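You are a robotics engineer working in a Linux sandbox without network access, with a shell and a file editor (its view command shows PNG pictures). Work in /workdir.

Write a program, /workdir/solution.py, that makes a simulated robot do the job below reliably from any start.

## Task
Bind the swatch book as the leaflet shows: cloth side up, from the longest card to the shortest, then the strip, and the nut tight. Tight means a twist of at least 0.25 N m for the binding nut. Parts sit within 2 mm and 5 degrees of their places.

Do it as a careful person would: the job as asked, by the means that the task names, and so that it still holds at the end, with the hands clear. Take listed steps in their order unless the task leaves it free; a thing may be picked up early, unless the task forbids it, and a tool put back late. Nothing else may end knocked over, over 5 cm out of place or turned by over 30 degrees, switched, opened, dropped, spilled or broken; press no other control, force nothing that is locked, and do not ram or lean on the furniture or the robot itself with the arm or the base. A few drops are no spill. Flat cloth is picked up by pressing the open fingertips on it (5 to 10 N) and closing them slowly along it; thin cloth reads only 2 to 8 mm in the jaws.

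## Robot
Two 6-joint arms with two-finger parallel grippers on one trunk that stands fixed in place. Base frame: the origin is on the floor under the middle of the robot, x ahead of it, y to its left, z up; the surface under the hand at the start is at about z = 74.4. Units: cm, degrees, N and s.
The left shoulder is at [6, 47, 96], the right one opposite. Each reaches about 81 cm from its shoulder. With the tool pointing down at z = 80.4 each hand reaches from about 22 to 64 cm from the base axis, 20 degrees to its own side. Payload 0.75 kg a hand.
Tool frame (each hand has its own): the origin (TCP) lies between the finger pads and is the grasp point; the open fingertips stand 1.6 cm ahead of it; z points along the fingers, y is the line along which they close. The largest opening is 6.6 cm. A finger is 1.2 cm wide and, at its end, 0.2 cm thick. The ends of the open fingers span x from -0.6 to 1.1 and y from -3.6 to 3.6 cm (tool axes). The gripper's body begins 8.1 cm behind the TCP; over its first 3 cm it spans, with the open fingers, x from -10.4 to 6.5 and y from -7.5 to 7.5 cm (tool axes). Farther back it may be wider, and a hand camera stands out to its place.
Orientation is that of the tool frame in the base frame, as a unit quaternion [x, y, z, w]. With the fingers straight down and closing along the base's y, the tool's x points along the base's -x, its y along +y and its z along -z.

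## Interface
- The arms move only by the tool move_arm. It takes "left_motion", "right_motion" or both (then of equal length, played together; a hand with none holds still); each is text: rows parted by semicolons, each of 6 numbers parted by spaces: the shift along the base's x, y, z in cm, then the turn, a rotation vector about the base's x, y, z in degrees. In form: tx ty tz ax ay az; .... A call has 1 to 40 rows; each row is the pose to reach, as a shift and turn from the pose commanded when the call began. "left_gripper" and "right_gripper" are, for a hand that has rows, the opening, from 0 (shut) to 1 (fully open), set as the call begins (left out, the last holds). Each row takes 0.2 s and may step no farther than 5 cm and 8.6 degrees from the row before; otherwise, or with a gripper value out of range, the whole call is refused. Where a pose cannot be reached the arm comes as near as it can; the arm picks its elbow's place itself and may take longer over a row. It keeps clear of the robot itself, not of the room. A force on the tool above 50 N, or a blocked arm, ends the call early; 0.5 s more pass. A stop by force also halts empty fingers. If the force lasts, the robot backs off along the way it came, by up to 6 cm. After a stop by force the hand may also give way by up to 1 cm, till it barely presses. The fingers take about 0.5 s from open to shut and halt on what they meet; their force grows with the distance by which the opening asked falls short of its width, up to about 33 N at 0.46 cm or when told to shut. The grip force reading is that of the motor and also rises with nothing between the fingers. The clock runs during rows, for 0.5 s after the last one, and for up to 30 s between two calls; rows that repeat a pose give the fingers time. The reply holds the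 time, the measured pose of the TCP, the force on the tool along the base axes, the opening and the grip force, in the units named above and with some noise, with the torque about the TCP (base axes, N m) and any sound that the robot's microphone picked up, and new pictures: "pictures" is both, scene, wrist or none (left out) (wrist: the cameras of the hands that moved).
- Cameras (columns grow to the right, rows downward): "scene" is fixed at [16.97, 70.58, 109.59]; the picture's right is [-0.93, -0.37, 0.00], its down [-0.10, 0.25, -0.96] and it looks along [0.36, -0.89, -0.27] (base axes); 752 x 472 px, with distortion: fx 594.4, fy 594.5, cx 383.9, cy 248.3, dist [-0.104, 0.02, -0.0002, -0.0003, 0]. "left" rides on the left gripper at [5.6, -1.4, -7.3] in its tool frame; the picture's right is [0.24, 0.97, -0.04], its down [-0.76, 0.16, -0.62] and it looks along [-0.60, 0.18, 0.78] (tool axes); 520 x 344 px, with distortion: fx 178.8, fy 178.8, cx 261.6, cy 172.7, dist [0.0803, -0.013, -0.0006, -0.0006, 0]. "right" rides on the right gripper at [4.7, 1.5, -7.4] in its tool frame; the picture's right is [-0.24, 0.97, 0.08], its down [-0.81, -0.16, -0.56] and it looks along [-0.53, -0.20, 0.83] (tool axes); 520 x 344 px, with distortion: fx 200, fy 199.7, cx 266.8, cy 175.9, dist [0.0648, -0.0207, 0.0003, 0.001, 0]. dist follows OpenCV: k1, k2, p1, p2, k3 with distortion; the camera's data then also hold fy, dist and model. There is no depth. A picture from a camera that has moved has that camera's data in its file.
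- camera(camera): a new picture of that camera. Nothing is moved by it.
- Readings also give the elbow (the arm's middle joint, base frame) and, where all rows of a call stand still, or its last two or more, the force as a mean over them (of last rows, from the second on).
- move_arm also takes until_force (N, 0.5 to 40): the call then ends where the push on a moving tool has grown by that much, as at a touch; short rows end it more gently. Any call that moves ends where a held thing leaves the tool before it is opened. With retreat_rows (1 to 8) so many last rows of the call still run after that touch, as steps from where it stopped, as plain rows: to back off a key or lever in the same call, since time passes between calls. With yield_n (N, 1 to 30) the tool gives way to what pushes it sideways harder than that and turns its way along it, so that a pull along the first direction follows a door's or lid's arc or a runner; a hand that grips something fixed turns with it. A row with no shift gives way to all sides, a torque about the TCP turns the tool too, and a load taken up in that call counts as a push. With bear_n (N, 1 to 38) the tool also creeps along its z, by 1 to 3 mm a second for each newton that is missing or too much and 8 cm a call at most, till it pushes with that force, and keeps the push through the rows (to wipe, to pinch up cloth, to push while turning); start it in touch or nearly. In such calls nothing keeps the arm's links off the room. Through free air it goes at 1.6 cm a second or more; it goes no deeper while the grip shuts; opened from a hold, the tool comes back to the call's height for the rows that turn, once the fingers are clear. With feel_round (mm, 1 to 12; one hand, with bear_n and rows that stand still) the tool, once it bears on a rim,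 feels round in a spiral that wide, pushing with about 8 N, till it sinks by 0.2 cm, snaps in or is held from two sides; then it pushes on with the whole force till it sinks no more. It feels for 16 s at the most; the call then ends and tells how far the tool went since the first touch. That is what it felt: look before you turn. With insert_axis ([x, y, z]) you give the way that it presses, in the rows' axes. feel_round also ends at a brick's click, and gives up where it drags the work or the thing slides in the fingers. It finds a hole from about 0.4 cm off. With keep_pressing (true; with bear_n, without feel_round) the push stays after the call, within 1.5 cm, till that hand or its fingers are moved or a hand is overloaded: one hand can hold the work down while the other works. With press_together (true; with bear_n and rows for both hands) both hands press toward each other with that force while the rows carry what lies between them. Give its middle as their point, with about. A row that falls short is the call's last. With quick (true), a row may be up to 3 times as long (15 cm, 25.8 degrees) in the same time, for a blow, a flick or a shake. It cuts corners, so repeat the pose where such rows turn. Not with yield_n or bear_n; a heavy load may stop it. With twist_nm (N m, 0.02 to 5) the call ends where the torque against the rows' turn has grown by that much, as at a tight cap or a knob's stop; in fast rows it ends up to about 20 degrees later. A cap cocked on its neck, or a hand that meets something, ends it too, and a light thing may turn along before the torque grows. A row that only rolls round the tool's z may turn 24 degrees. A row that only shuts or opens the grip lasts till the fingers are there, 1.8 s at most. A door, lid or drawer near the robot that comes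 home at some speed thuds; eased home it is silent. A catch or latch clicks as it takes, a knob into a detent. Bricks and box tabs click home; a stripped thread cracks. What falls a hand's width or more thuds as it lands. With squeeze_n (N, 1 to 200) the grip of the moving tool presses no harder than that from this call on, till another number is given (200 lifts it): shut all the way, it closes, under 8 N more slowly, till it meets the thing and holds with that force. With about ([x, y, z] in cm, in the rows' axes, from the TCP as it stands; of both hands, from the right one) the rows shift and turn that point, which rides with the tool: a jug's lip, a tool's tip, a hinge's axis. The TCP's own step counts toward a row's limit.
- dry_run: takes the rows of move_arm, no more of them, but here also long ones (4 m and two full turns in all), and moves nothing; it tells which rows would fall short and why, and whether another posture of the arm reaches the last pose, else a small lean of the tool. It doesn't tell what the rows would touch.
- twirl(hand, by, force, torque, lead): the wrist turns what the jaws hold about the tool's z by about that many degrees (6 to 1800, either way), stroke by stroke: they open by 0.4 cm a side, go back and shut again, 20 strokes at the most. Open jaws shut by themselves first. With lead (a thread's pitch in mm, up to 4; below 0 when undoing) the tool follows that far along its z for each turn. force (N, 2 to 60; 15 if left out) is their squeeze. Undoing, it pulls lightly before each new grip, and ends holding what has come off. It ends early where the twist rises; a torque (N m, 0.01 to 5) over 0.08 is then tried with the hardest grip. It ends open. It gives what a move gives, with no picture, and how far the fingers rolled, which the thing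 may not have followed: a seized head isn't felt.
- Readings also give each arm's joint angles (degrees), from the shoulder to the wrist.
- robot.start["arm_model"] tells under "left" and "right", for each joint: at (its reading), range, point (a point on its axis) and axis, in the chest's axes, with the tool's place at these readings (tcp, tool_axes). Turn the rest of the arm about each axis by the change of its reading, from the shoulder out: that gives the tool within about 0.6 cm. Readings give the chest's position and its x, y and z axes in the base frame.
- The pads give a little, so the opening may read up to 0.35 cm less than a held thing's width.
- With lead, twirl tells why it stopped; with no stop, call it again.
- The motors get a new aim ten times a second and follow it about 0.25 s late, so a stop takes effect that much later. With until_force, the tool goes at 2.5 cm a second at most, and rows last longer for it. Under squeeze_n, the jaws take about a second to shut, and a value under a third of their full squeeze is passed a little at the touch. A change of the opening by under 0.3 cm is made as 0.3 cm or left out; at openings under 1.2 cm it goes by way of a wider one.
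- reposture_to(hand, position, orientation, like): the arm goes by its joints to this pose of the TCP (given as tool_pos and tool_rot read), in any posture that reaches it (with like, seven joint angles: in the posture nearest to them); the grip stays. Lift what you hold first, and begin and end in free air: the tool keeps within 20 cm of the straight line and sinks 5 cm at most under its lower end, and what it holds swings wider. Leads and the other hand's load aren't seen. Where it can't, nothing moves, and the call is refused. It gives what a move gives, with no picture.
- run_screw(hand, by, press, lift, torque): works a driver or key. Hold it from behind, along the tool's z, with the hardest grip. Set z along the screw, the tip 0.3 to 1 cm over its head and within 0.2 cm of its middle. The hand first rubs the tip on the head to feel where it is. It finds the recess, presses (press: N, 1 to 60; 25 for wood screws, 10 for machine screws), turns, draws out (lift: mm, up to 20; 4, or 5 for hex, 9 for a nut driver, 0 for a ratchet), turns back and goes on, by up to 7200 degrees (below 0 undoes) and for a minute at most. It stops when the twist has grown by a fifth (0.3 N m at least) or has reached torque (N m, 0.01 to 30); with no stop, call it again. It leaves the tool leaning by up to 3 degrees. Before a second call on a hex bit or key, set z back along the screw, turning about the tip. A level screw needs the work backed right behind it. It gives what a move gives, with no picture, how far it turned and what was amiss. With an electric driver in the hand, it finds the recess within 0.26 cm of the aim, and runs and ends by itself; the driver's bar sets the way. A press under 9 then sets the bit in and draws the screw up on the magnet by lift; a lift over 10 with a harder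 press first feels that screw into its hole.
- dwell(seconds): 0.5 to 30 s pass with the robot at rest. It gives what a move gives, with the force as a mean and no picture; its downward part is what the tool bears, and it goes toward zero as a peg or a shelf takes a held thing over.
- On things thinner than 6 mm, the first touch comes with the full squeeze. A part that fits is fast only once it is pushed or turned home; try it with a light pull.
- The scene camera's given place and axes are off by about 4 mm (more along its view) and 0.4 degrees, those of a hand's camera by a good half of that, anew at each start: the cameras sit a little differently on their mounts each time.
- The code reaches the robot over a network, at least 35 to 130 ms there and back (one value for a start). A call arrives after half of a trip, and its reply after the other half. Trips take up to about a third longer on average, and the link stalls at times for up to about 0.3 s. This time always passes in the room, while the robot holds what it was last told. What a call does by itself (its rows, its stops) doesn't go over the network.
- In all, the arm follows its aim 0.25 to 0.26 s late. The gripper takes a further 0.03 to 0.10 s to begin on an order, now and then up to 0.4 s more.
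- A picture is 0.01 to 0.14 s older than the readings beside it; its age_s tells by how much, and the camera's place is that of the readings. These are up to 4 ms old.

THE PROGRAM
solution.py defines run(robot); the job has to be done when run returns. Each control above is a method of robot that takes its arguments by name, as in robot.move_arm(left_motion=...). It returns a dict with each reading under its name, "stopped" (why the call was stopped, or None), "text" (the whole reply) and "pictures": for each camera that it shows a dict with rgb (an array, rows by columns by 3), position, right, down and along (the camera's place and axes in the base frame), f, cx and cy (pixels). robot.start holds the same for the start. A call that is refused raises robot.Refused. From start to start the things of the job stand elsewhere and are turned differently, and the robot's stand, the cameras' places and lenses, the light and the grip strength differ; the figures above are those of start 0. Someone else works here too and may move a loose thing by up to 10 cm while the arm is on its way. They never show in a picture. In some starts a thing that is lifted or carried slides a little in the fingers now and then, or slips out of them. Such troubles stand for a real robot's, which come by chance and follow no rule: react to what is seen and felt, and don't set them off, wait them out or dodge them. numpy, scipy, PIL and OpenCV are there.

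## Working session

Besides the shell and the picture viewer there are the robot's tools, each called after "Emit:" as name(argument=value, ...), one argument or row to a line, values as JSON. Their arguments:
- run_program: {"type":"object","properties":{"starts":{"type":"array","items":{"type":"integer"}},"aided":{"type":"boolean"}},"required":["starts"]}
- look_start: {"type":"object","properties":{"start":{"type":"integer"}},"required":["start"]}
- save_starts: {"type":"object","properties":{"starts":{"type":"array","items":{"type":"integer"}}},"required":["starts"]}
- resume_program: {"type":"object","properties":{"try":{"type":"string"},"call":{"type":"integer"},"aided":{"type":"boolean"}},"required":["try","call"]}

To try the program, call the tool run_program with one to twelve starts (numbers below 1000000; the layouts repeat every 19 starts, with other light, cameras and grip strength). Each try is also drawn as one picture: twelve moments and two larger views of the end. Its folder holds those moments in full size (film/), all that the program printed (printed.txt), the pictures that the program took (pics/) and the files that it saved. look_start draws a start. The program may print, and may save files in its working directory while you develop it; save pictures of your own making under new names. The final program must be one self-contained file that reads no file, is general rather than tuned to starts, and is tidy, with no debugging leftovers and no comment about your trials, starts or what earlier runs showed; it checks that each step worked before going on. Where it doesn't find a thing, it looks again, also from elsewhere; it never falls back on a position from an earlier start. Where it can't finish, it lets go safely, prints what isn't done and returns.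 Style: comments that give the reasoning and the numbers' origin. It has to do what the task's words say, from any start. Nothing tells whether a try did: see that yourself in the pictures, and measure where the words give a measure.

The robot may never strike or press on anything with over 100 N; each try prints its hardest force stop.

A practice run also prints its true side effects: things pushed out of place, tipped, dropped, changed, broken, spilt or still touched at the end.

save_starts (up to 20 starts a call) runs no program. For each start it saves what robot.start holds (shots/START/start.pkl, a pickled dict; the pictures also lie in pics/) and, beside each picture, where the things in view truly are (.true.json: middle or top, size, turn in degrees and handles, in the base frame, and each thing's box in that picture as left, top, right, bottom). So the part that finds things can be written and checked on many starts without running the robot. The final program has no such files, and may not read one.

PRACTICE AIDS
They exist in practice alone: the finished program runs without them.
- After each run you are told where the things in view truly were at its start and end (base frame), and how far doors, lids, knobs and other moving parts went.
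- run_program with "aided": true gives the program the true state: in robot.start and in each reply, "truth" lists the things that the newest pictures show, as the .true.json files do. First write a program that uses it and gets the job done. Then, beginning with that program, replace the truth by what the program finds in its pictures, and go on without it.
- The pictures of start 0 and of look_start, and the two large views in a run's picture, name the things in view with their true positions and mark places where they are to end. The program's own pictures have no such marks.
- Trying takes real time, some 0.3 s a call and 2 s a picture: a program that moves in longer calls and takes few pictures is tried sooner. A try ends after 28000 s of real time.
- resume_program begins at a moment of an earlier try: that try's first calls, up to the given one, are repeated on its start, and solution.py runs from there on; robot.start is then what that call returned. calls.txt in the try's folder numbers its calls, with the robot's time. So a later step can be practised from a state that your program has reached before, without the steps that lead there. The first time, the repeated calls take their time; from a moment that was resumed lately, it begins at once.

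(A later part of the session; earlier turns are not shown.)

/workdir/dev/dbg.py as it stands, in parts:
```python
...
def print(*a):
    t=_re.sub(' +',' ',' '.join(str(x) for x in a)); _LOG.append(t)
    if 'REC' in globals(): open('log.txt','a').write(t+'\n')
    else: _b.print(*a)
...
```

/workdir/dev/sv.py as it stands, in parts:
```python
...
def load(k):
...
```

```bash
cd /workdir && python3 - <<'E'
import pickle,numpy as np
L=pickle.load(open('runs/027_start4/log.pkl','rb'))
for i,(n,kw,r) in enumerate(L):
    if i<770: continue
    T={t['name']:t for t in r.get('truth',[])} if r['pictures'] else {}
    s=''
    if 'binding nut' in T and 'swatch book back' in T: s='NUT %d'%((T['swatch book back']['yaw']-T['binding nut']['yaw'])%360)
    if (r['right_gripper_width']<2.5 and 'right_motion' in kw) or (s and r['right_gripper_width']<4 and r['left_gripper_width']<1 and r['right_tool_pos'][2]<83):
        print(i,'roll %.0f'%r['right_joint angles'][-1],'w',r['right_gripper_width'],'F',r['right_finger_force'],r['right_force'],r['right_wrist_torque'],r['right_tool_pos'],s,(r['stopped'] or '')[:20])
E
```

```text
770 roll -46 w 2.27 F 33.0 [-1.2, -0.2, -0.1] [0.02, -0.27, 0.14] [33.05, -0.02, 79.06]  
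773 roll -164 w 3.65 F 0.0 [-5.2, -8.3, 0.0] [0.02, -0.11, -0.13] [32.96, -0.24, 79.09] NUT 256 
774 roll -164 w 2.27 F 33.3 [-3.9, -4.8, -0.1] [-0.22, -0.05, -0.09] [32.95, -0.24, 79.09]  
775 roll -135 w 2.27 F 32.9 [-6.7, -11.5, 0.2] [0.05, -0.06, 0.16] [32.95, -0.19, 79.1]  
776 roll -105 w 2.27 F 33.2 [-4.5, -6.1, 0.4] [0.07, -0.01, 0.14] [32.99, -0.13, 79.08]  
777 roll -75 w 2.27 F 33.0 [-0.2, -0.3, -0.4] [0.05, 0.01, 0.12] [33.02, -0.09, 79.08]  
778 roll -45 w 2.27 F 33.0 [3.9, 5.6, -0.5] [-0.02, -0.02, 0.12] [33.03, -0.07, 79.06]  
781 roll -164 w 3.65 F 0.0 [-1.9, -4.0, 0.0] [0.0, -0.03, -0.11] [33.04, -0.18, 79.04] NUT 14 
782 roll -164 w 2.27 F 33.1 [1.4, 1.1, -0.1] [-0.2, -0.03, -0.11] [33.05, -0.17, 79.04]  
783 roll -135 w 2.27 F 33.0 [-2.8, -5.2, 0.2] [0.08, -0.04, 0.15] [33.05, -0.16, 79.04]  
784 roll -106 w 2.27 F 33.2 [-4.0, -6.1, -0.4] [0.08, -0.03, 0.18] [33.05, -0.15, 79.04]  
785 roll -76 w 2.27 F 33.0 [3.0, 6.2, -0.1] [-0.04, 0.01, 0.16] [33.06, -0.15, 79.03]  
786 roll -45 w 2.27 F 33.0 [0.4, 0.2, -0.6] [-0.02, -0.02, 0.25] [33.07, -0.14, 79.03]  
789 roll -164 w 3.65 F 0.1 [-2.5, -3.1, -0.4] [-0.02, -0.03, -0.12] [33.04, -0.17, 79.03] NUT 132 
790 roll -164 w 2.27 F 33.1 [-5.0, -8.8, 1.0] [0.19, 0.0, -0.15] [33.04, -0.18, 79.03]  
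791 roll -136 w 2.21 F 32.8 [-0.6, 0.5, -0.2] [-0.09, 0.06, 0.32] [33.02, -0.16, 79.03]  
792 roll -126 w 2.21 F 32.9 [-3.8, -7.3, 0.9] [0.08, -0.05, 0.36] [33.0, -0.15, 79.03]  
793 roll -116 w 2.21 F 33.5 [-0.8, -1.3, -0.2] [0.05, -0.06, 0.41] [32.99, -0.14, 79.03]  
794 roll -106 w 2.21 F 32.5 [-4.7, -5.7, -0.1] [0.12, -0.09, 0.41] [32.87, -0.12, 79.05]  
795 roll -96 w 2.25 F 33.0 [-1.5, -1.9, 0.0] [0.12, 0.0, 0.33] [32.82, -0.12, 79.05]  
796 roll -85 w 0.0 F 26.1 [-4.8, -7.8, 0.3] [0.07, -0.12, -0.03] [33.53, -0.53, 79.04]  stopped in row 2 (ri
834 roll 15 w 3.59 F 0.2 [2.3, 2.7, 2.2] [-0.1, 0.03, 0.07] [32.38, 0.6, 81.45] NUT 163 
837 roll 15 w 2.25 F 32.6 [-0.9, -2.3, 0.1] [-0.09, -0.08, -0.01] [32.32, 0.09, 78.95]  
838 roll 44 w 2.23 F 33.7 [4.5, 7.8, 3.3] [-0.24, 0.21, 0.21] [32.1, 0.15, 78.98]  
839 roll 74 w 2.25 F 33.1 [2.5, 2.9, 2.1] [-0.21, 0.21, 0.39] [32.04, 0.16, 78.93]  
840 roll 84 w 2.27 F 32.9 [2.1, 2.6, 1.1] [0.1, 0.05, 0.24] [32.09, 0.11, 78.93]  
841 roll 114 w 2.25 F 32.6 [-0.9, -2.2, 2.2] [0.06, -0.02, 0.41] [32.14, -0.08, 78.94]  
842 roll 124 w 2.18 F 33.5 [-5.0, -10.2, 3.2] [0.16, 0.02, 0.35] [32.1, -0.21, 78.95]  
843 roll 134 w 2.12 F 33.2 [3.1, 2.1, 5.8] [-0.01, 0.11, 0.14] [32.09, -0.23, 78.93]  
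846 roll 15 w 3.61 F 0.2 [1.5, 4.2, -0.9] [-0.05, 0.08, -0.12] [32.23, 0.28, 79.02] NUT 195 
849 roll 15 w 2.21 F 33.0 [4.4, 10.1, -0.4] [-0.27, -0.01, 0.12] [31.6, 0.63, 78.77]  
850 roll 45 w 2.23 F 33.3 [0.2, -0.6, 0.5] [0.04, 0.06, 0.17] [31.61, 0.62, 78.77]  
851 roll 74 w 2.23 F 32.6 [1.1, 4.2, 0.4] [-0.11, -0.04, 0.23] [31.53, 0.55, 78.76]  
852 roll 104 w 2.23 F 33.0 [2.3, 4.2, 2.1] [0.15, -0.07, 0.22] [31.41, 0.38, 78.7]  
853 roll 134 w 2.18 F 32.7 [-0.2, -0.8, 2.6] [0.14, 0.03, 0.37] [31.18, 0.32, 78.7]  
856 roll 16 w 3.57 F 0.6 [-5.3, -7.5, -0.1] [0.12, -0.02, -0.12] [31.32, 0.64, 78.78] NUT 200 
859 roll 15 w 2.25 F 33.1 [-1.5, -2.1, 0.4] [-0.03, -0.24, -0.06] [30.94, 1.17, 78.91]  
860 roll 44 w 2.25 F 33.1 [-3.1, -6.7, 0.0] [0.07, 0.03, 0.2] [30.79, 1.17, 78.94]  
861 roll 74 w 2.27 F 33.1 [3.7, 5.6, 2.5] [-0.17, 0.15, 0.23] [30.83, 1.13, 78.92]  
862 roll 104 w 2.06 F 33.2 [0.6, -0.6, 2.2] [0.19, 0.01, 0.27] [30.84, 0.83, 78.89]  
863 roll 115 w 0.0 F 25.8 [-4.9, -8.0, 1.2] [0.11, -0.1, 0.0] [30.94, 0.95, 78.85]  stopped in row 2 (ri
897 roll -165 w 3.59 F 0.0 [0.6, -3.1, 2.9] [0.12, -0.05, 0.07] [29.2, 2.32, 81.25] NUT 200 
900 roll -165 w 2.27 F 32.9 [-2.2, -1.7, 0.0] [-0.12, 0.02, -0.06] [29.06, 1.82, 78.91]  
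901 roll -136 w 2.25 F 33.0 [-5.4, -10.6, -0.5] [0.04, -0.14, 0.41] [28.85, 1.96, 78.91]  
902 roll -126 w 2.25 F 33.1 [-3.2, -6.3, -0.3] [-0.06, 0.14, 0.24] [28.81, 2.01, 78.91]  
903 roll -96 w 2.25 F 33.4 [-4.1, -7.6, -0.4] [0.13, 0.01, 0.25] [28.75, 2.13, 78.96]  
904 roll -86 w 2.21 F 33.1 [-1.1, -0.6, 0.6] [-0.09, -0.03, 0.4] [28.78, 2.18, 78.93]  
905 roll -76 w 2.23 F 32.9 [-5.1, -9.4, 0.3] [0.21, 0.07, 0.42] [28.72, 2.25, 79.0]  
906 roll -65 w 0.0 F 25.2 [-1.3, -2.1, 0.1] [0.1, -0.12, 0.02] [28.8, 2.13, 79.01]  stopped in row 2 (ri
938 roll -165 w 3.59 F 0.0 [0.4, 2.9, 2.9] [-0.1, 0.01, 0.06] [30.17, 0.69, 81.37] NUT 197 
943 roll -165 w 2.25 F 33.4 [2.1, 4.1, 0.7] [-0.18, 0.06, -0.08] [30.18, 0.19, 78.83]  
944 roll -136 w 2.27 F 33.2 [-0.1, 0.4, -0.7] [-0.01, -0.1, 0.34] [29.89, 0.45, 78.83]  
945 roll -126 w 2.23 F 32.7 [-1.0, -0.8, -0.3] [-0.13, -0.02, 0.23] [29.9, 0.39, 78.84]  
946 roll -96 w 2.23 F 33.3 [2.0, 6.3, -0.2] [-0.12, 0.0, 0.22] [29.97, 0.45, 78.82]  
947 roll -66 w 2.14 F 33.0 [-2.2, -3.8, 1.3] [0.09, -0.16, 0.34] [29.91, 0.28, 78.82]  
948 roll -55 w 0.0 F 5.4 [3.4, 7.4, -1.7] [0.11, -0.11, 0.11] [29.88, 0.14, 78.77]  
949 roll -55 w 0.0 F 25.8 [-3.2, -6.6, 0.0] [0.05, -0.09, -0.03] [29.83, 0.08, 78.8]  stopped in row 1 (ri
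981 roll -165 w 3.59 F 0.1 [1.1, 1.3, 3.2] [-0.08, 0.03, -0.11] [29.11, 1.75, 81.36] NUT 200 
984 roll -165 w 2.25 F 33.4 [-3.7, -5.2, -0.5] [0.23, -0.09, -0.02] [29.16, 1.31, 78.85]  
985 roll -136 w 2.25 F 33.2 [1.8, 7.0, -0.6] [-0.21, 0.01, 0.42] [28.84, 1.41, 78.85]  
986 roll -126 w 2.27 F 33.0 [-0.4, 0.1, -0.5] [-0.04, 0.09, 0.24] [28.92, 1.45, 78.86]  
987 roll -96 w 2.27 F 32.6 [-3.7, -4.5, -0.3] [0.09, -0.09, 0.31] [28.9, 1.46, 78.86]  
988 roll -86 w 2.21 F 33.3 [2.8, 5.3, 0.7] [0.04, 0.09, 0.15] [28.91, 1.44, 78.86]  
989 roll -56 w 2.14 F 33.5 [1.2, 4.3, 0.4] [-0.14, -0.06, 0.27] [28.72, 1.41, 78.87]  
990 roll -46 w 2.02 F 32.6 [-4.4, -6.7, 0.0] [0.07, -0.08, 0.01] [28.63, 1.27, 78.88]  
993 roll -164 w 3.59 F 0.1 [-4.4, -5.8, -0.3] [0.04, -0.11, -0.09] [29.02, 1.36, 78.86] NUT 201 
999 roll -165 w 2.23 F 32.8 [-0.6, -0.5, 1.0] [0.18, -0.11, 0.05] [28.53, 1.74, 78.92]  
1000 roll -135 w 0.0 F 26.0 [0.9, 1.4, -1.3] [0.06, -0.12, 0.09] [28.72, 1.68, 79.02]  stopped in row 4 (ri
1036 roll -165 w 3.59 F 0.0 [1.2, 2.7, 2.4] [-0.14, -0.03, 0.1] [27.13, 1.47, 81.42] NUT 201 
1039 roll -165 w 2.21 F 33.4 [-2.4, -4.7, 0.5] [-0.02, 0.03, -0.05] [27.0, 0.91, 78.8]  
1040 roll -136 w 2.23 F 32.9 [-2.7, -3.5, -0.1] [-0.11, 0.03, 0.3] [26.77, 1.09, 78.8]  
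1041 roll -126 w 2.25 F 33.1 [-1.8, -4.4, -0.1] [0.05, 0.08, 0.38] [26.76, 1.16, 78.79]  
1042 roll -116 w 2.27 F 32.9 [-2.1, -2.6, 0.4] [-0.05, 0.09, 0.22] [26.73, 1.16, 78.81]  
1043 roll -86 w 2.27 F 32.5 [-2.1, -3.3, -0.1] [0.05, 0.01, 0.26] [26.77, 1.25, 78.87]  
1044 roll -76 w 2.21 F 33.1 [-3.2, -8.1, 0.3] [0.19, 0.0, 0.29] [26.85, 1.2, 78.92]  
1045 roll -66 w 2.23 F 32.9 [-1.4, -2.1, -0.1] [-0.05, 0.05, 0.45] [26.81, 1.25, 78.91]  
1046 roll -55 w 0.0 F 25.7 [-0.4, 0.1, 0.5] [0.08, -0.01, -0.02] [26.89, 1.1, 78.95]  stopped in row 2 (ri
1078 roll -165 w 3.59 F 0.1 [-0.6, 1.4, 3.2] [-0.08, 0.0, 0.11] [28.48, -0.86, 81.4] NUT 202 
1081 roll -165 w 2.25 F 33.1 [-0.4, -2.9, 0.4] [0.15, 0.07, 0.07] [28.41, -1.14, 78.88]  
1082 roll -136 w 2.23 F 32.9 [-1.7, -2.8, -0.7] [0.02, -0.02, 0.43] [28.35, -1.05, 78.9]  
1083 roll -126 w 2.21 F 33.3 [-1.4, -3.2, -0.7] [0.04, -0.06, 0.19] [28.37, -1.06, 78.9]  
1084 roll -95 w 0.0 F 26.3 [0.2, 0.6, -0.4] [0.09, -0.06, -0.03] [28.66, -1.25, 78.92]  stopped in row 4 (ri
1117 roll -165 w 3.59 F 0.0 [0.7, 2.0, 2.7] [-0.07, 0.07, -0.17] [27.03, -0.74, 81.47] NUT 202 
1121 roll -165 w 2.23 F 33.4 [-0.1, 0.1, 0.7] [-0.22, 0.06, -0.02] [26.95, -1.22, 78.83]  
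1122 roll -136 w 2.23 F 32.9 [-2.4, -5.1, -0.1] [0.09, -0.16, 0.43] [26.74, -1.0, 78.82]  
1123 roll -126 w 2.27 F 33.2 [0.9, 3.7, -0.8] [-0.13, -0.03, 0.45] [26.75, -0.92, 78.82]  
1124 roll -116 w 2.25 F 33.1 [-2.1, -1.8, 1.0] [-0.11, 0.0, 0.27] [26.73, -1.04, 78.84]  
1125 roll -106 w 2.23 F 33.0 [-3.3, -5.0, -0.1] [0.08, -0.04, 0.42] [26.77, -0.99, 78.84]  
1126 roll -96 w 2.27 F 32.4 [-1.0, -0.9, -0.5] [-0.1, -0.01, 0.42] [26.78, -0.94, 78.86]  
1127 roll -86 w 2.25 F 32.7 [1.3, 2.2, -0.3] [-0.1, 0.02, 0.27] [26.8, -0.89, 78.86]  
1128 roll -76 w 2.21 F 33.0 [-2.4, -5.9, 0.8] [0.21, 0.0, 0.32] [26.87, -0.96, 78.86]  
1129 roll -66 w 2.25 F 32.9 [2.9, 6.3, -0.7] [-0.14, -0.04, 0.42] [26.87, -0.94, 78.86]  
1130 roll -56 w 2.27 F 33.0 [0.0, 1.0, 0.1] [0.1, -0.08, 0.27] [26.86, -0.96, 78.86]  
1131 roll -46 w 2.21 F 32.8 [0.4, 2.3, 0.5] [0.09, -0.1, 0.31] [26.81, -0.98, 78.86]  
1134 roll -164 w 3.59 F 0.1 [-1.1, -2.4, 0.5] [0.12, 0.04, -0.15] [26.82, -1.04, 78.85] NUT 204 
1135 roll -165 w 2.21 F 33.3 [-4.6, -8.3, 0.3] [0.15, -0.04, -0.08] [26.83, -1.1, 78.86]  
1136 roll -136 w 2.23 F 32.5 [-1.7, -1.3, 0.7] [0.02, -0.08, 0.33] [26.66, -0.93, 78.85]  
1137 roll -126 w 2.25 F 32.6 [-0.1, 0.6, 0.6] [0.02, -0.1, 0.42] [26.7, -0.88, 78.85]  
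1138 roll -116 w 2.27 F 33.0 [-0.7, 3.3, -0.3] [-0.12, -0.05, 0.34] [26.68, -0.85, 78.86]  
1139 roll -106 w 2.23 F 33.1 [-4.1, -5.5, 0.2] [0.18, 0.0, 0.18] [26.64, -0.94, 78.86]  
1140 roll -76 w 2.23 F 33.3 [0.0, 2.6, -0.5] [-0.08, -0.02, 0.29] [26.77, -0.91, 78.86]  
1141 roll -66 w 2.25 F 33.5 [0.3, 1.9, 0.6] [0.02, -0.06, 0.46] [26.76, -0.91, 78.86]  
1142 roll -56 w 2.25 F 33.3 [-1.5, -1.7, -0.3] [0.07, -0.1, 0.25] [26.72, -0.95, 78.86]  
1143 roll -45 w 2.21 F 33.3 [-2.1, -2.9, 0.4] [0.05, 0.05, 0.27] [26.65, -1.0, 78.86]  
1146 roll -165 w 3.59 F 0.0 [-1.4, -1.5, 0.2] [-0.06, -0.08, -0.07] [26.74, -1.03, 78.86] NUT 206 
1149 roll -165 w 2.21 F 32.8 [2.0, 1.4, 0.4] [0.1, -0.03, -0.09] [26.48, -0.56, 78.77]  
1150 roll -136 w 2.16 F 33.0 [0.8, -0.4, -1.0] [0.13, -0.09, 0.22] [26.65, -0.53, 78.76]  
1151 roll -106 w 1.87 F 32.7 [0.2, -1.2, 0.1] [0.12, -0.2, 0.6] [26.58, -0.5, 78.77]  
1152 roll -96 w 1.87 F 32.7 [0.8, 2.8, 0.2] [0.05, -0.25, 0.6] [26.27, -0.34, 78.8]  
1155 roll -165 w 3.57 F 0.0 [0.6, 3.0, -0.7] [0.07, 0.0, -0.1] [26.37, -0.5, 78.76] NUT 218 
1161 roll -165 w 2.25 F 33.0 [0.6, 2.3, 0.2] [-0.28, -0.06, -0.06] [25.49, -0.49, 78.68]  
1162 roll -136 w 2.25 F 32.8 [1.9, 6.6, 0.3] [-0.26, -0.04, 0.4] [25.24, -0.32, 78.69]  
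1163 roll -126 w 2.27 F 32.9 [0.3, 3.4, -0.3] [-0.08, 0.15, 0.25] [25.22, -0.28, 78.69]  
1164 roll -116 w 2.23 F 33.2 [-0.9, 0.2, -0.6] [0.05, -0.11, 0.35] [25.21, -0.29, 78.69]  
1165 roll -106 w 2.25 F 33.0 [-3.2, -4.7, -1.1] [0.08, -0.08, 0.48] [25.2, -0.27, 78.71]  
1166 roll -96 w 2.25 F 33.4 [-2.6, -3.9, -0.4] [0.09, -0.08, 0.15] [25.22, -0.29, 78.71]  
1167 roll -65 w 0.0 F 25.9 [-2.2, -4.0, 0.2] [0.09, -0.01, 0.04] [25.49, -0.4, 78.73]  stopped in row 4 (ri
1198 roll 45 w 3.59 F 0.0 [0.5, 1.4, 3.7] [-0.15, 0.02, 0.12] [27.82, -1.96, 81.36] NUT 218 
1201 roll 45 w 2.25 F 33.0 [-1.6, -2.5, -0.3] [0.12, -0.09, -0.1] [27.67, -2.34, 78.85]  
1202 roll 74 w 2.27 F 32.5 [-1.2, -2.3, -0.5] [0.06, -0.11, 0.28] [27.48, -2.25, 78.86]  
1203 roll 84 w 2.21 F 33.1 [-0.3, 0.3, 0.6] [0.08, 0.04, 0.25] [27.48, -2.3, 78.87]  
1204 roll 94 w 2.25 F 33.3 [0.1, 0.6, 1.8] [0.1, 0.08, 0.37] [27.47, -2.29, 78.85]  
1205 roll 104 w 2.27 F 33.2 [-2.2, -2.3, -0.2] [0.08, 0.08, 0.27] [27.35, -2.31, 78.83]  
1206 roll 114 w 2.21 F 33.2 [-2.9, -2.3, 0.5] [0.08, -0.05, 0.31] [27.28, -2.42, 78.85]  
1207 roll 124 w 2.21 F 32.2 [-2.0, -1.6, 0.7] [-0.04, -0.07, 0.44] [27.11, -2.28, 78.8]  
1208 roll 134 w 2.1 F 32.7 [-0.2, 1.4, 2.9] [0.02, 0.05, 0.27] [27.05, -2.37, 78.81]  
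1209 roll 144 w 0.0 F 26.1 [0.0, 0.4, -0.1] [0.09, -0.1, 0.01] [27.09, -2.34, 78.72]  stopped in row 2 (ri
```

```bash
cd /workdir && for r in 027_start4 027_start2 026_start0 026_start1 026_start3 026_start7; do echo == $r; grep -E ' leg |peck|^ true .* seen|pull|Trying' runs/$r/log.txt | awk '/hold/{exit} {print}' | awk '/ leg /{printf "\n%s\n",substr($0,1,70); p=0; next} /peck/{sub(/\] \[.*/,"]"); printf "%s",$0; p=1; next} /true/{if(p)print $0; p=0; next} {print substr($0,1,70)}' | grep -v '^$' | head -48; done
```

```text
== 027_start4
back leg 0.0 right [-0. -0.3 3.55 -0. -0. 90. ] False call 43
card 1 leg 1.4 left [-0.15 0. 0.94 -0. 24. 0. ] False call 69
 peck [-0.18 0.02 -0.01] true [-0.23 0.1 3.87] seen [-0.02 0.12 3.9 ] book [ 0.4 -0.03 0.09]
 peck [-0.17 -0.19 0.01] true [-0.23 -0.2 3.97] seen [-0.04 -0.13 3.89] book [ 0.42 -0.01 0.09]
 peck [-0.2 -0.14 0.04] true [-0.23 -0.1 3.97] seen [-0.04 -0.08 3.92] book [ 0.39 -0.08 0.09]
 peck [-0.24 -0.21 0.03] true [-0.33 -0.1 3.97] seen [-0.05 -0.09 3.92] book [ 0.45 -0.06 0.09]
 peck [-0.17 -0.1 0.01] true [-0.23 -0.1 3.87] seen [-0.02 -0.03 3.91] book [ 0.42 -0.01 0.09]
 peck [-0.26 -0.11 0.01] true [-0.33 -0.1 3.97] seen [-0.05 -0.09 3.93] book [ 0.39 -0.01 0.09]
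Trying again: the card 1 did not go onto the post
card 1 leg 0.0 left [-0.6 0. 0.91 -0. 0. 0. ] False call 162
 peck [-0.14 -0.05 -0.06] true [-0.13 0. 3.87] seen [-0.08 -0.04 3.86] book [ 0.41 -0.06 0.1 ]
 peck [ 0.11 0.06 -0.59] true [0.07 0.1 3.17] seen [0.12 0.05 3.33] book [ 0.39 -0.04 0.1 ]
card 2 leg 0.0 right [-0.6 0. 0.91 -0. 0. 0. ] False call 203
 peck [-0.05 0.05 -0.57] true [-0.08 -0.1 3.47] seen [-0.09 0.05 3.25] book [ 0.47 -0.19 0.1 ]
card 3 leg 51.2 right [ -8.36 0. 0.53 -0. -36. -0. ] [42. 17. 74.39 0.
card 3 leg 0.0 left [-0.6 0. 0.91 -0. 0. 0. ] False call 271
 peck [-0.06 0.05 -0.39] peck [-0.06 -0.03 -0.8 ] true [-0.03 0.02 3.07] seen [ 0.01 -0.03 3.14] book [ 0.29 -0.12 0.1 ]
card 4 leg 1.0 right [ -0.91 0. 0.76 -0. -18. -0. ] False call 310
 peck [-0.08 0.04 -0.63] true [0.01 0. 3.37] seen [-0.07 0.06 3.08] book [ 0.37 -0.2 0.1 ]
card 5 leg 0.0 right [-0.6 0. 0.91 -0. 0. 0. ] False call 347
 peck [-0.15 0.05 -0.68] true [-0.14 -0.05 3.27] seen [-0.04 0.02 3.12] book [ 0.36 -0.27 0.1 ]
card 6 leg 0.0 left [-0.6 0. 0.91 -0. 0. 0. ] False call 382
Trying again: stopped in row 6 (left hand): the held thing left the to
card 6 leg 0.0 left [-0.6 0. 0.91 -0. 0. 0. ] False call 410
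 peck [ 0.11 -0.07 -0.51] true [ 0.01 -0.1 3.37] seen [ 0.08 -0.06 3.39] book [ 0.37 -0.11 0.11]
strip leg 0.0 right [-0.3 0. 0.94 -0. 0. 0. ] False call 439
 peck [-0.05 -0.04 -0.67] true [-0.14 -0.1 3.7 ] seen [-0.03 -0.04 3.62] book [ 0.34 -0.25 0.08]
nut leg 0.0 right [-0.13 -0.07 0.53 -0. -0. 30. ] False call 470
 peck [-0.07 0.09 -0.64] true [-0.04 0.1 4.38] seen [0.11 0.02 4.41] book [ 0.26 -0.2 0.09]
 pull 0.90 [ 0.12 0.14 0.8 -0.04 -3.16 -0.8 ] 0.78
Trying again: the back is not where it was
Trying again: the back is not where it was
Trying again: the back is not where it was
Trying again: stopped in row 2 (right hand): the held thing left the t
Trying again: stopped in row 2 (right hand): the held thing left the t
Trying again: stopped in row 2 (right hand): the held thing left the t
Trying again: stopped in row 1 (right hand): the held thing left the t
Trying again: stopped in row 4 (right hand): the held thing left the t
Trying again: stopped in row 2 (right hand): the held thing left the t
Trying again: stopped in row 4 (right hand): the held thing left the t
Trying again: stopped in row 4 (right hand): the held thing left the t
Trying again: stopped in row 2 (right hand): the held thing left the t
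== 027_start2
back leg 1.4 left [ -0.57 0. 3.48 -0. -21. -0. ] False call 43
card 1 leg 0.0 left [-0.6 0. 0.9 -0. 0. 0. ] False call 66
 peck [-0.03 -0.01 -0.57] true [ 0.01 -0.05 3.31] seen [ 0.03 -0.08 3.44] book [ 0.27 -0.39 0.08]
card 2 leg 0.4 left [ -0.81 0. 0.82 -0. -12. -0. ] False call 99
 peck [ 0.09 -0.02 -0.6 ] true [ 0.02 -0.06 3.41] seen [ 0.08 -0.02 3.39] book [ 0.39 -0.33 0.07]
card 3 leg 0.0 left [-0.6 0. 0.9 -0. 0. 0. ] False call 136
 peck [ 0.1 -0.03 -0.57] true [ 0.02 -0.1 3.31] seen [ 0.11 -0.03 3.46] book [ 0.36 -0.29 0.07]
card 4 leg 0.0 left [-0.6 0. 0.9 -0. 0. 0. ] False call 173
 peck [ 0.11 -0.08 -0.51] true [ 0.16 -0.11 3.41] seen [ 0.16 -0.07 3.51] book [ 0.31 -0.35 0.1 ]
card 5 leg 1.5 left [-0.15 0. 0.93 -0. 24. 0. ] False call 208
 peck [-0.25 0.16 0.07] true [-0.26 0.12 3.81] seen [-0.22 0.06 4.2 ] book [ 0.08 -0.41 0.08]
 peck [-0.26 0.16 0.08] true [-0.26 0.06 3.91] seen [ 1.2 -0.01 4.14] book [ 1.41 -1.01 0.08]
Trying again: the back is not where it was
card 5 leg 1.0 left [-0.6 0. 0.9 -0. 0. 0. ] False call 272
 peck [-0.26 0.2 -0.29] peck [-0.05 0.04 -0.9 ] true [ 0.09 -0. 3.01] seen [ 0.13 -0.08 3.09] book [ 0.29 -0.47 0.1 ]
card 6 leg 0.0 left [-0.6 0. 0.9 -0. 0. 0. ] False call 304
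 peck [ 0.15 -0.08 -0.59] true [ 0.1 -0.02 3.31] seen [ 0.18 -0.07 3.42] book [ 0.29 -0.41 0.11]
strip leg 1.1 right [ -0. 0.17 1.09 -14.13 14.13 89.19] False call 333
 peck [-0.07 -0.1 -0.03] true [-0.01 0.09 3.75] seen [-0.04 0.21 3.82] book [ 0.45 -0.33 0.1 ]
nut leg 6.9 right [-0.15 0. 0.51 -0. 0. 0. ] [25. 3. 75.19 0. 0. 0. ] 
nut leg 0.0 left [-0.15 0. 0.51 -0. 0. 0. ] False call 387
 peck [-0.04 -0.02 -0.26] peck [-0.06 -0.02 -0.27] true [-0.02 -0.01 4.65] seen [0.15 0.03 4.87] book [ 0.38 -0.35 0.11]
 pull 1.02 [ 0.35 -0.06 1.23 -0. -3.94 -0.69] 0.82
== 026_start0
back leg 7.6 right [ -0.32 -0.55 3.55 14.65 -25.37 58.76] [ 44. -39. 7
back leg 0.0 right [-0.3 0. 3.79 -0. 0. 0. ] False call 71
card 1 leg 5.0 right [-12.6 0. 0.9 -0. 0. 0. ] [ 43. -35. 74.49 0. 0. 
card 1 leg 0.0 right [-0.6 0. 0.9 -0. 0. 0. ] False call 122
 peck [ 0.02 -0.03 -0.61] true [-0.06 0.03 3.41] seen [0.02 0.01 3.49] book [ 0.01 -0.05 -0.25]
card 2 leg 0.0 left [-0.6 0. 0.9 -0. 0. 0. ] False call 156
 peck [ 0.1 -0.11 -0.78] true [-0.08 -0.04 3.41] seen [ 0.03 -0.08 3.43] book [ 0.08 0.03 -0.24]
card 3 leg 0.0 right [-0.6 0. 0.9 -0. 0. 0. ] False call 194
 peck [ 0.08 0.25 -0.82] true [-0.02 -0.04 3.31] seen [0.05 0.06 3.39] book [ 0.02 -0.04 -0.25]
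card 4 leg 0.0 right [-0.6 0. 0.9 -0. 0. 0. ] False call 230
 peck [ 0.02 0.16 -0.75] true [-0.06 0.16 3.41] seen [0.02 0.09 3.47] book [ 0.03 -0.13 -0.25]
card 5 leg 4.6 left [-5.51 0. 0.86 -0. -6. -0. ] [58. 27. 74.49 0. 0. 
card 5 leg 0.0 left [-0.6 0. 0.9 -0. 0. 0. ] False call 294
Trying again: stopped in row 6 (left hand): the held thing left the to
card 5 leg 0.0 left [-0.6 0. 0.9 -0. 0. 0. ] False call 322
Trying again: the card 5 is not where it was
card 5 leg 4.4 left [-5.4 0. 0.9 -0. 0. 0. ] [60. 29. 74.49 0. 0. 36. 
card 5 leg 0.0 left [-0.6 0. 0.9 -0. 0. 0. ] False call 371
 peck [ 0.26 -0.26 -0.81] true [0.05 0.01 3.21] seen [ 0.2 -0.09 3.37] book [ 0.02 -0. -0.25]
card 6 leg 0.0 right [-0.6 0. 0.9 -0. 0. 0. ] False call 406
 peck [ 0.03 -0.11 -0.39] peck [-0.04 -0.14 -0.68] true [-0.07 -0.14 3.41] seen [-0.01 -0.06 3.53] book [-0.04 -0.05 -0.25]
strip leg 0.9 left [ -0.73 0. 0.87 -0. -18. -0. ] False call 443
 peck [ 0. -0.01 -0.58] true [-0.07 0.04 4.07] seen [2. 0.03 4.21] book [ 1.81 -0.19 -0.25]
nut leg 0.0 right [-0.15 0. 0.48 -0. 0. 0. ] False call 479
 peck [ 0.03 0.06 -0.29] peck [ 0.16 -0.03 -0.3 ] true [0.03 0.05 4.88] seen [ 0.04 -0.04 5.09] book [-0.06 -0.18 -0.25]
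 pull 0.41 [ 0.01 -0.09 0.56 0.01 -1.12 -0.1 ] 0.70 170 /13 0.70
Trying again: the back is not where it was
Trying again: the back is nowhere to be seen
nut leg 4.8 right [-0.13 -0.07 0.48 -0. -0. 30. ] False call 678
Trying again: the fingers missed the nut
nut leg 4.8 left [ 0.15 -0. 0.48 -0. -0. 180. ] False call 809
Trying again: the nut is not seen in the hand
Trying again: the nut is not seen in the hand
Trying again: the nut is not seen in the hand
Trying again: the nut is not seen in the hand
Trying again: the nut is not seen in the hand
Trying again: the nut is not seen in the hand
== 026_start1
card 1 leg 0.1 left [-0.6 0. 0.9 -0. 0. 0. ] False call 43
 peck [-0.03 -0.16 -0.03] true [-0.06 -0.1 3.91] seen [-0.04 -0.15 3.97] book [-0.24 0.14 -0.09]
 peck [ 0.06 -0.28 -0.79] true [ 0.04 -0. 3.11] seen [ 0.01 -0.02 3.19] book [-0.31 0.15 -0.08]
card 2 leg 0.0 right [-0.6 0. 0.9 -0. 0. 0. ] False call 86
 peck [ 0.02 -0.11 -0.47] peck [-0.02 -0.05 -0.88] true [-0.03 0.13 3.11] seen [0.01 0.02 3.13] book [-0.26 -0.07 -0.08]
card 3 leg 0.0 left [-0.6 0. 0.9 -0. 0. 0. ] False call 123
 peck [ 0.01 0.08 -0.4 ] peck [ 0.06 0.18 -0.85] true [0.04 0.12 3.11] seen [0.04 0.08 3.16] book [-0.26 0.08 -0.09]
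card 4 leg 0.0 left [-0.6 0. 0.9 -0. 0. 0. ] False call 163
 peck [-0. -0.02 -0.43] peck [-0. -0.03 -0.89] true [-0.08 -0.03 3.01] seen [ 0.02 -0.05 3.12] book [-0.23 0.06 -0.08]
card 5 leg 0.0 right [-0.6 0. 0.9 -0. 0. 0. ] False call 197
 peck [-0.13 -0.13 0.12] true [-0.23 -0.04 4.01] seen [-0.13 -0.12 4.14] book [-0.29 -0.02 -0.08]
 peck [ 0.07 0.03 -0.58] true [0.02 0.15 3.31] seen [0.05 0.06 3.42] book [-0.29 -0.03 -0.08]
card 6 leg 0.0 left [-0.6 0. 0.9 -0. 0. 0. ] False call 241
 peck [ 0.01 0.11 -0.45] peck [-0.01 -0.11 -1.02] true [-0.07 -0.04 2.91] seen [ 0.06 -0.03 3. ] book [-0.25 0.14 -0.08]
strip leg 0.0 right [-0.3 0. 0.92 -0. 0. 0. ] False call 277
 peck [ 0.05 0.06 -0.62] true [0.02 0.05 3.75] seen [0.06 0.07 3.88] book [-0.3 0.07 -0.06]
nut leg 0.0 right [-0.15 0. 0.51 -0. 0. 0. ] False call 311
 peck [ 0.08 0.06 -0.22] peck [-0.12 -0.13 -0.23] true [-0.08 0.08 4.65] seen [ 0.12 -0.01 4.84] book [-0.2 0. -0.07]
 pull 0.72 [ 0.26 0.04 0.83 -0.06 -3.06 -0.42] 0.85 200 /1 0.85
== 026_start3
back leg 5.1 left [ -0.76 0. 3.4 -0. -42. -0. ] False call 43
card 1 leg 6.2 left [ -9.49 -0. 0.86 9.42 -0. 179.75] [ 38. 36. 73.39 
card 1 leg 0.0 left [-0.6 0. 0.89 -0. 0. 0. ] False call 92
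 peck [ 0.11 -0.1 -0.49] peck [ 0.08 -0.05 -1.02] true [0.08 0.06 3.11] seen [ 0.07 -0.04 3.19] book [0.21 0.1 0.06]
card 2 leg 0.0 right [-0.6 0. 0.89 -0. 0. 0. ] False call 131
 peck [ 0.17 0.07 -0.64] true [0.1 0.02 3.61] seen [-0. 0.09 3.6 ] book [0.09 0.16 0.06]
card 3 leg 2.2 left [ -1. 0. 0.68 -0. -24. -0. ] False call 169
Trying again: the back is not where it was
Trying again: the back is nowhere to be seen
card 3 leg 0.0 left [-0.6 0. 0.89 -0. 0. 0. ] False call 322
 peck [ 0.07 -0.12 -0.48] peck [ 0.05 -0.08 -0.84] true [0.06 0.04 3.21] seen [ 0.02 -0.06 3.37] book [0.22 0.11 0.06]
card 4 leg 0.0 left [-0.6 0. 0.89 -0. 0. 0. ] False call 357
 peck [-0.04 0.21 0.12] true [0. 0.19 4.21] seen [-0.02 0.14 4.4 ] book [0.19 0.16 0.06]
 peck [ 0.03 -0.01 -0.47] peck [-0.01 0.04 -0.84] true [0.02 0.12 3.31] seen [-0.01 -0.02 3.4 ] book [0.17 0.1 0.06]
card 5 leg 4.8 right [-5.51 0. 0.86 -0. -6. -0. ] [ 59. -30. 73.39 0. 
card 5 leg 0.0 right [-0.6 0. 0.89 -0. 0. 0. ] False call 429
 peck [ 0.18 0.13 -0.96] true [0.1 0.15 3.21] seen [0.13 0.08 3.37] book [0.19 0.07 0.07]
card 6 leg 0.0 left [-0.6 0. 0.89 -0. 0. 0. ] False call 463
 peck [-0.01 -0.28 -0.97] true [-0.05 0.02 3.11] seen [-0.01 -0.08 3.26] book [0.21 0.14 0.08]
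strip leg 0.0 right [-0.3 0. 0.87 -0. 0. 0. ] False call 498
 peck [ 0.16 0.1 -0.78] true [0.04 0.14 3.88] seen [0.14 0.07 3.99] book [0.2 0.05 0.06]
nut leg 0.0 right [-0.15 0. 0.48 -0. 0. 0. ] False call 533
 peck [ 0.28 0.03 -0.44] peck [-0.29 -0.16 -0.44] true [-0.02 0.06 4.79] seen [0.09 0.02 5.02] book [0.18 0.14 0.05]
 pull 0.63 [ 0.16 -0.04 0.56 -0.01 -1.73 -0.73] 0.89 183 /1 0.89
Trying again: the back is not where it was
Trying again: the back is nowhere to be seen
nut leg 4.5 right [-0.15 0. 0.48 -0. 0. 0. ] False call 777
Trying again: the back is not where it was
Trying again: stopped in row 10 (right hand): the force on the tool pa
Trying again: stopped in row 10 (right hand): the force on the tool pa
Trying again: stopped in row 10 (right hand): the force on the tool pa
Trying again: stopped in row 10 (right hand): the force on the tool pa
Trying again: stopped in row 10 (right hand): the force on the tool pa
Trying again: stopped in row 10 (right hand): the force on the tool pa
== 026_start7
back leg 1.4 right [ -0.57 0. 3.61 -0. -21. -0. ] False call 43
card 1 leg 5.8 left [-12.6 0. 0.9 -0. 0. 0. ] [ 32. 30. 73.84 0. 0. 16
card 1 leg 0.5 left [-0.6 0. 0.9 -0. 0. 0. ] False call 103
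 peck [ 0.06 0.03 -0.42] peck [ 0.06 0.1 -1.26] true [-0.06 0.06 2.89] seen [0.07 0.07 2.93] book [0.39 0.04 0.08]
card 2 leg 0.0 right [-0.6 0. 0.9 -0. 0. 0. ] False call 145
 peck [-0.15 0.03 -0.56] true [ 0.05 -0. 3.79] seen [0.01 0.06 3.63] book [ 0.39 -0.03 0.08]
card 3 leg 6.9 left [-10.6 0. 0.68 -0. -24. -0. ] [ 52. -13. 73.84 0. 
card 3 leg 0.1 right [-0.6 0. 0.9 -0. 0. 0. ] False call 221
 peck [-0.05 0.04 -0.53] true [-0.07 -0. 3.69] seen [-0. 0.05 3.66] book [ 0.36 -0.03 0.08]
card 4 leg 2.0 left [-0.6 0. 0.9 -0. 0. 0. ] False call 264
 peck [-0.02 0.04 -0.53] true [-0.05 0.13 3.69] seen [0.03 0.09 3.57] book [0.35 0.06 0.08]
card 5 leg 0.0 right [-0.6 0. 0.9 -0. 0. 0. ] False call 302
 peck [ 0.07 -0. -0.49] peck [ 0.07 0.01 -0.92] true [0.05 0.11 3.29] seen [0.06 0.05 3.3 ] book [ 0.3 -0.01 0.08]
card 6 leg 0.4 left [-0.38 0. 0.94 -0. 12. 0. ] False call 341
 peck [-0.19 -0.39 0.06] true [-0.4 -0.49 4.19] seen [-0.2 -0.36 4.27] book [0.43 0.04 0.08]
 peck [-0.03 -0.01 -0.47] peck [ 0.05 0.11 -1. ] true [-0.01 0.02 3.09] seen [0.06 0.09 3.19] book [0.38 0.05 0.09]
strip leg 0.0 right [-0. -0.3 0.88 -0. -0. 90. ] False call 384
 peck [ 0.01 0.04 -0.48] peck [ 0.03 0.06 -0.83] true [0.04 0.12 3.85] seen [0.05 0.06 3.88] book [0.35 0.09 0.09]
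nut leg 0.0 right [-0.15 0. 0.49 -0. 0. 0. ] False call 417
 peck [-0.08 0.03 -0.51] true [0.06 0.02 4.85] seen [0.03 0.02 4.8 ] book [ 0.32 -0. 0.08]
 pull 0.41 [-0.09 0.18 0.38 0.13 -1.45 0.93] 0.80 162 /13 0.80
Trying again: stopped in row 4 (left hand): the held thing left the to
nut leg 3.3 right [ 0.13 -0.08 0.49 -0. -0. 150. ] False call 680
Trying again: the fingers did not get down beside the nut
nut leg 4.5 right [-0.13 -0.07 0.49 -0. -0. 30. ] False call 706
Trying again: the back is not where it was
Trying again: the nut is not where it was
nut leg 0.5 left [ -0.13 0.08 0.49 -0. 0. -30. ] False call 759
Trying again: the back is not where it was
Trying again: the nut is not where it was
nut leg 0.0 left [-0.15 0. 0.49 -0. 0. 0. ] False call 809
Trying again: the back is not where it was
Trying again: the back is nowhere to be seen
nut leg 0.0 left [-0.15 0. 0.49 -0. 0. 0. ] False call 952
Trying again: the back is not where it was
```

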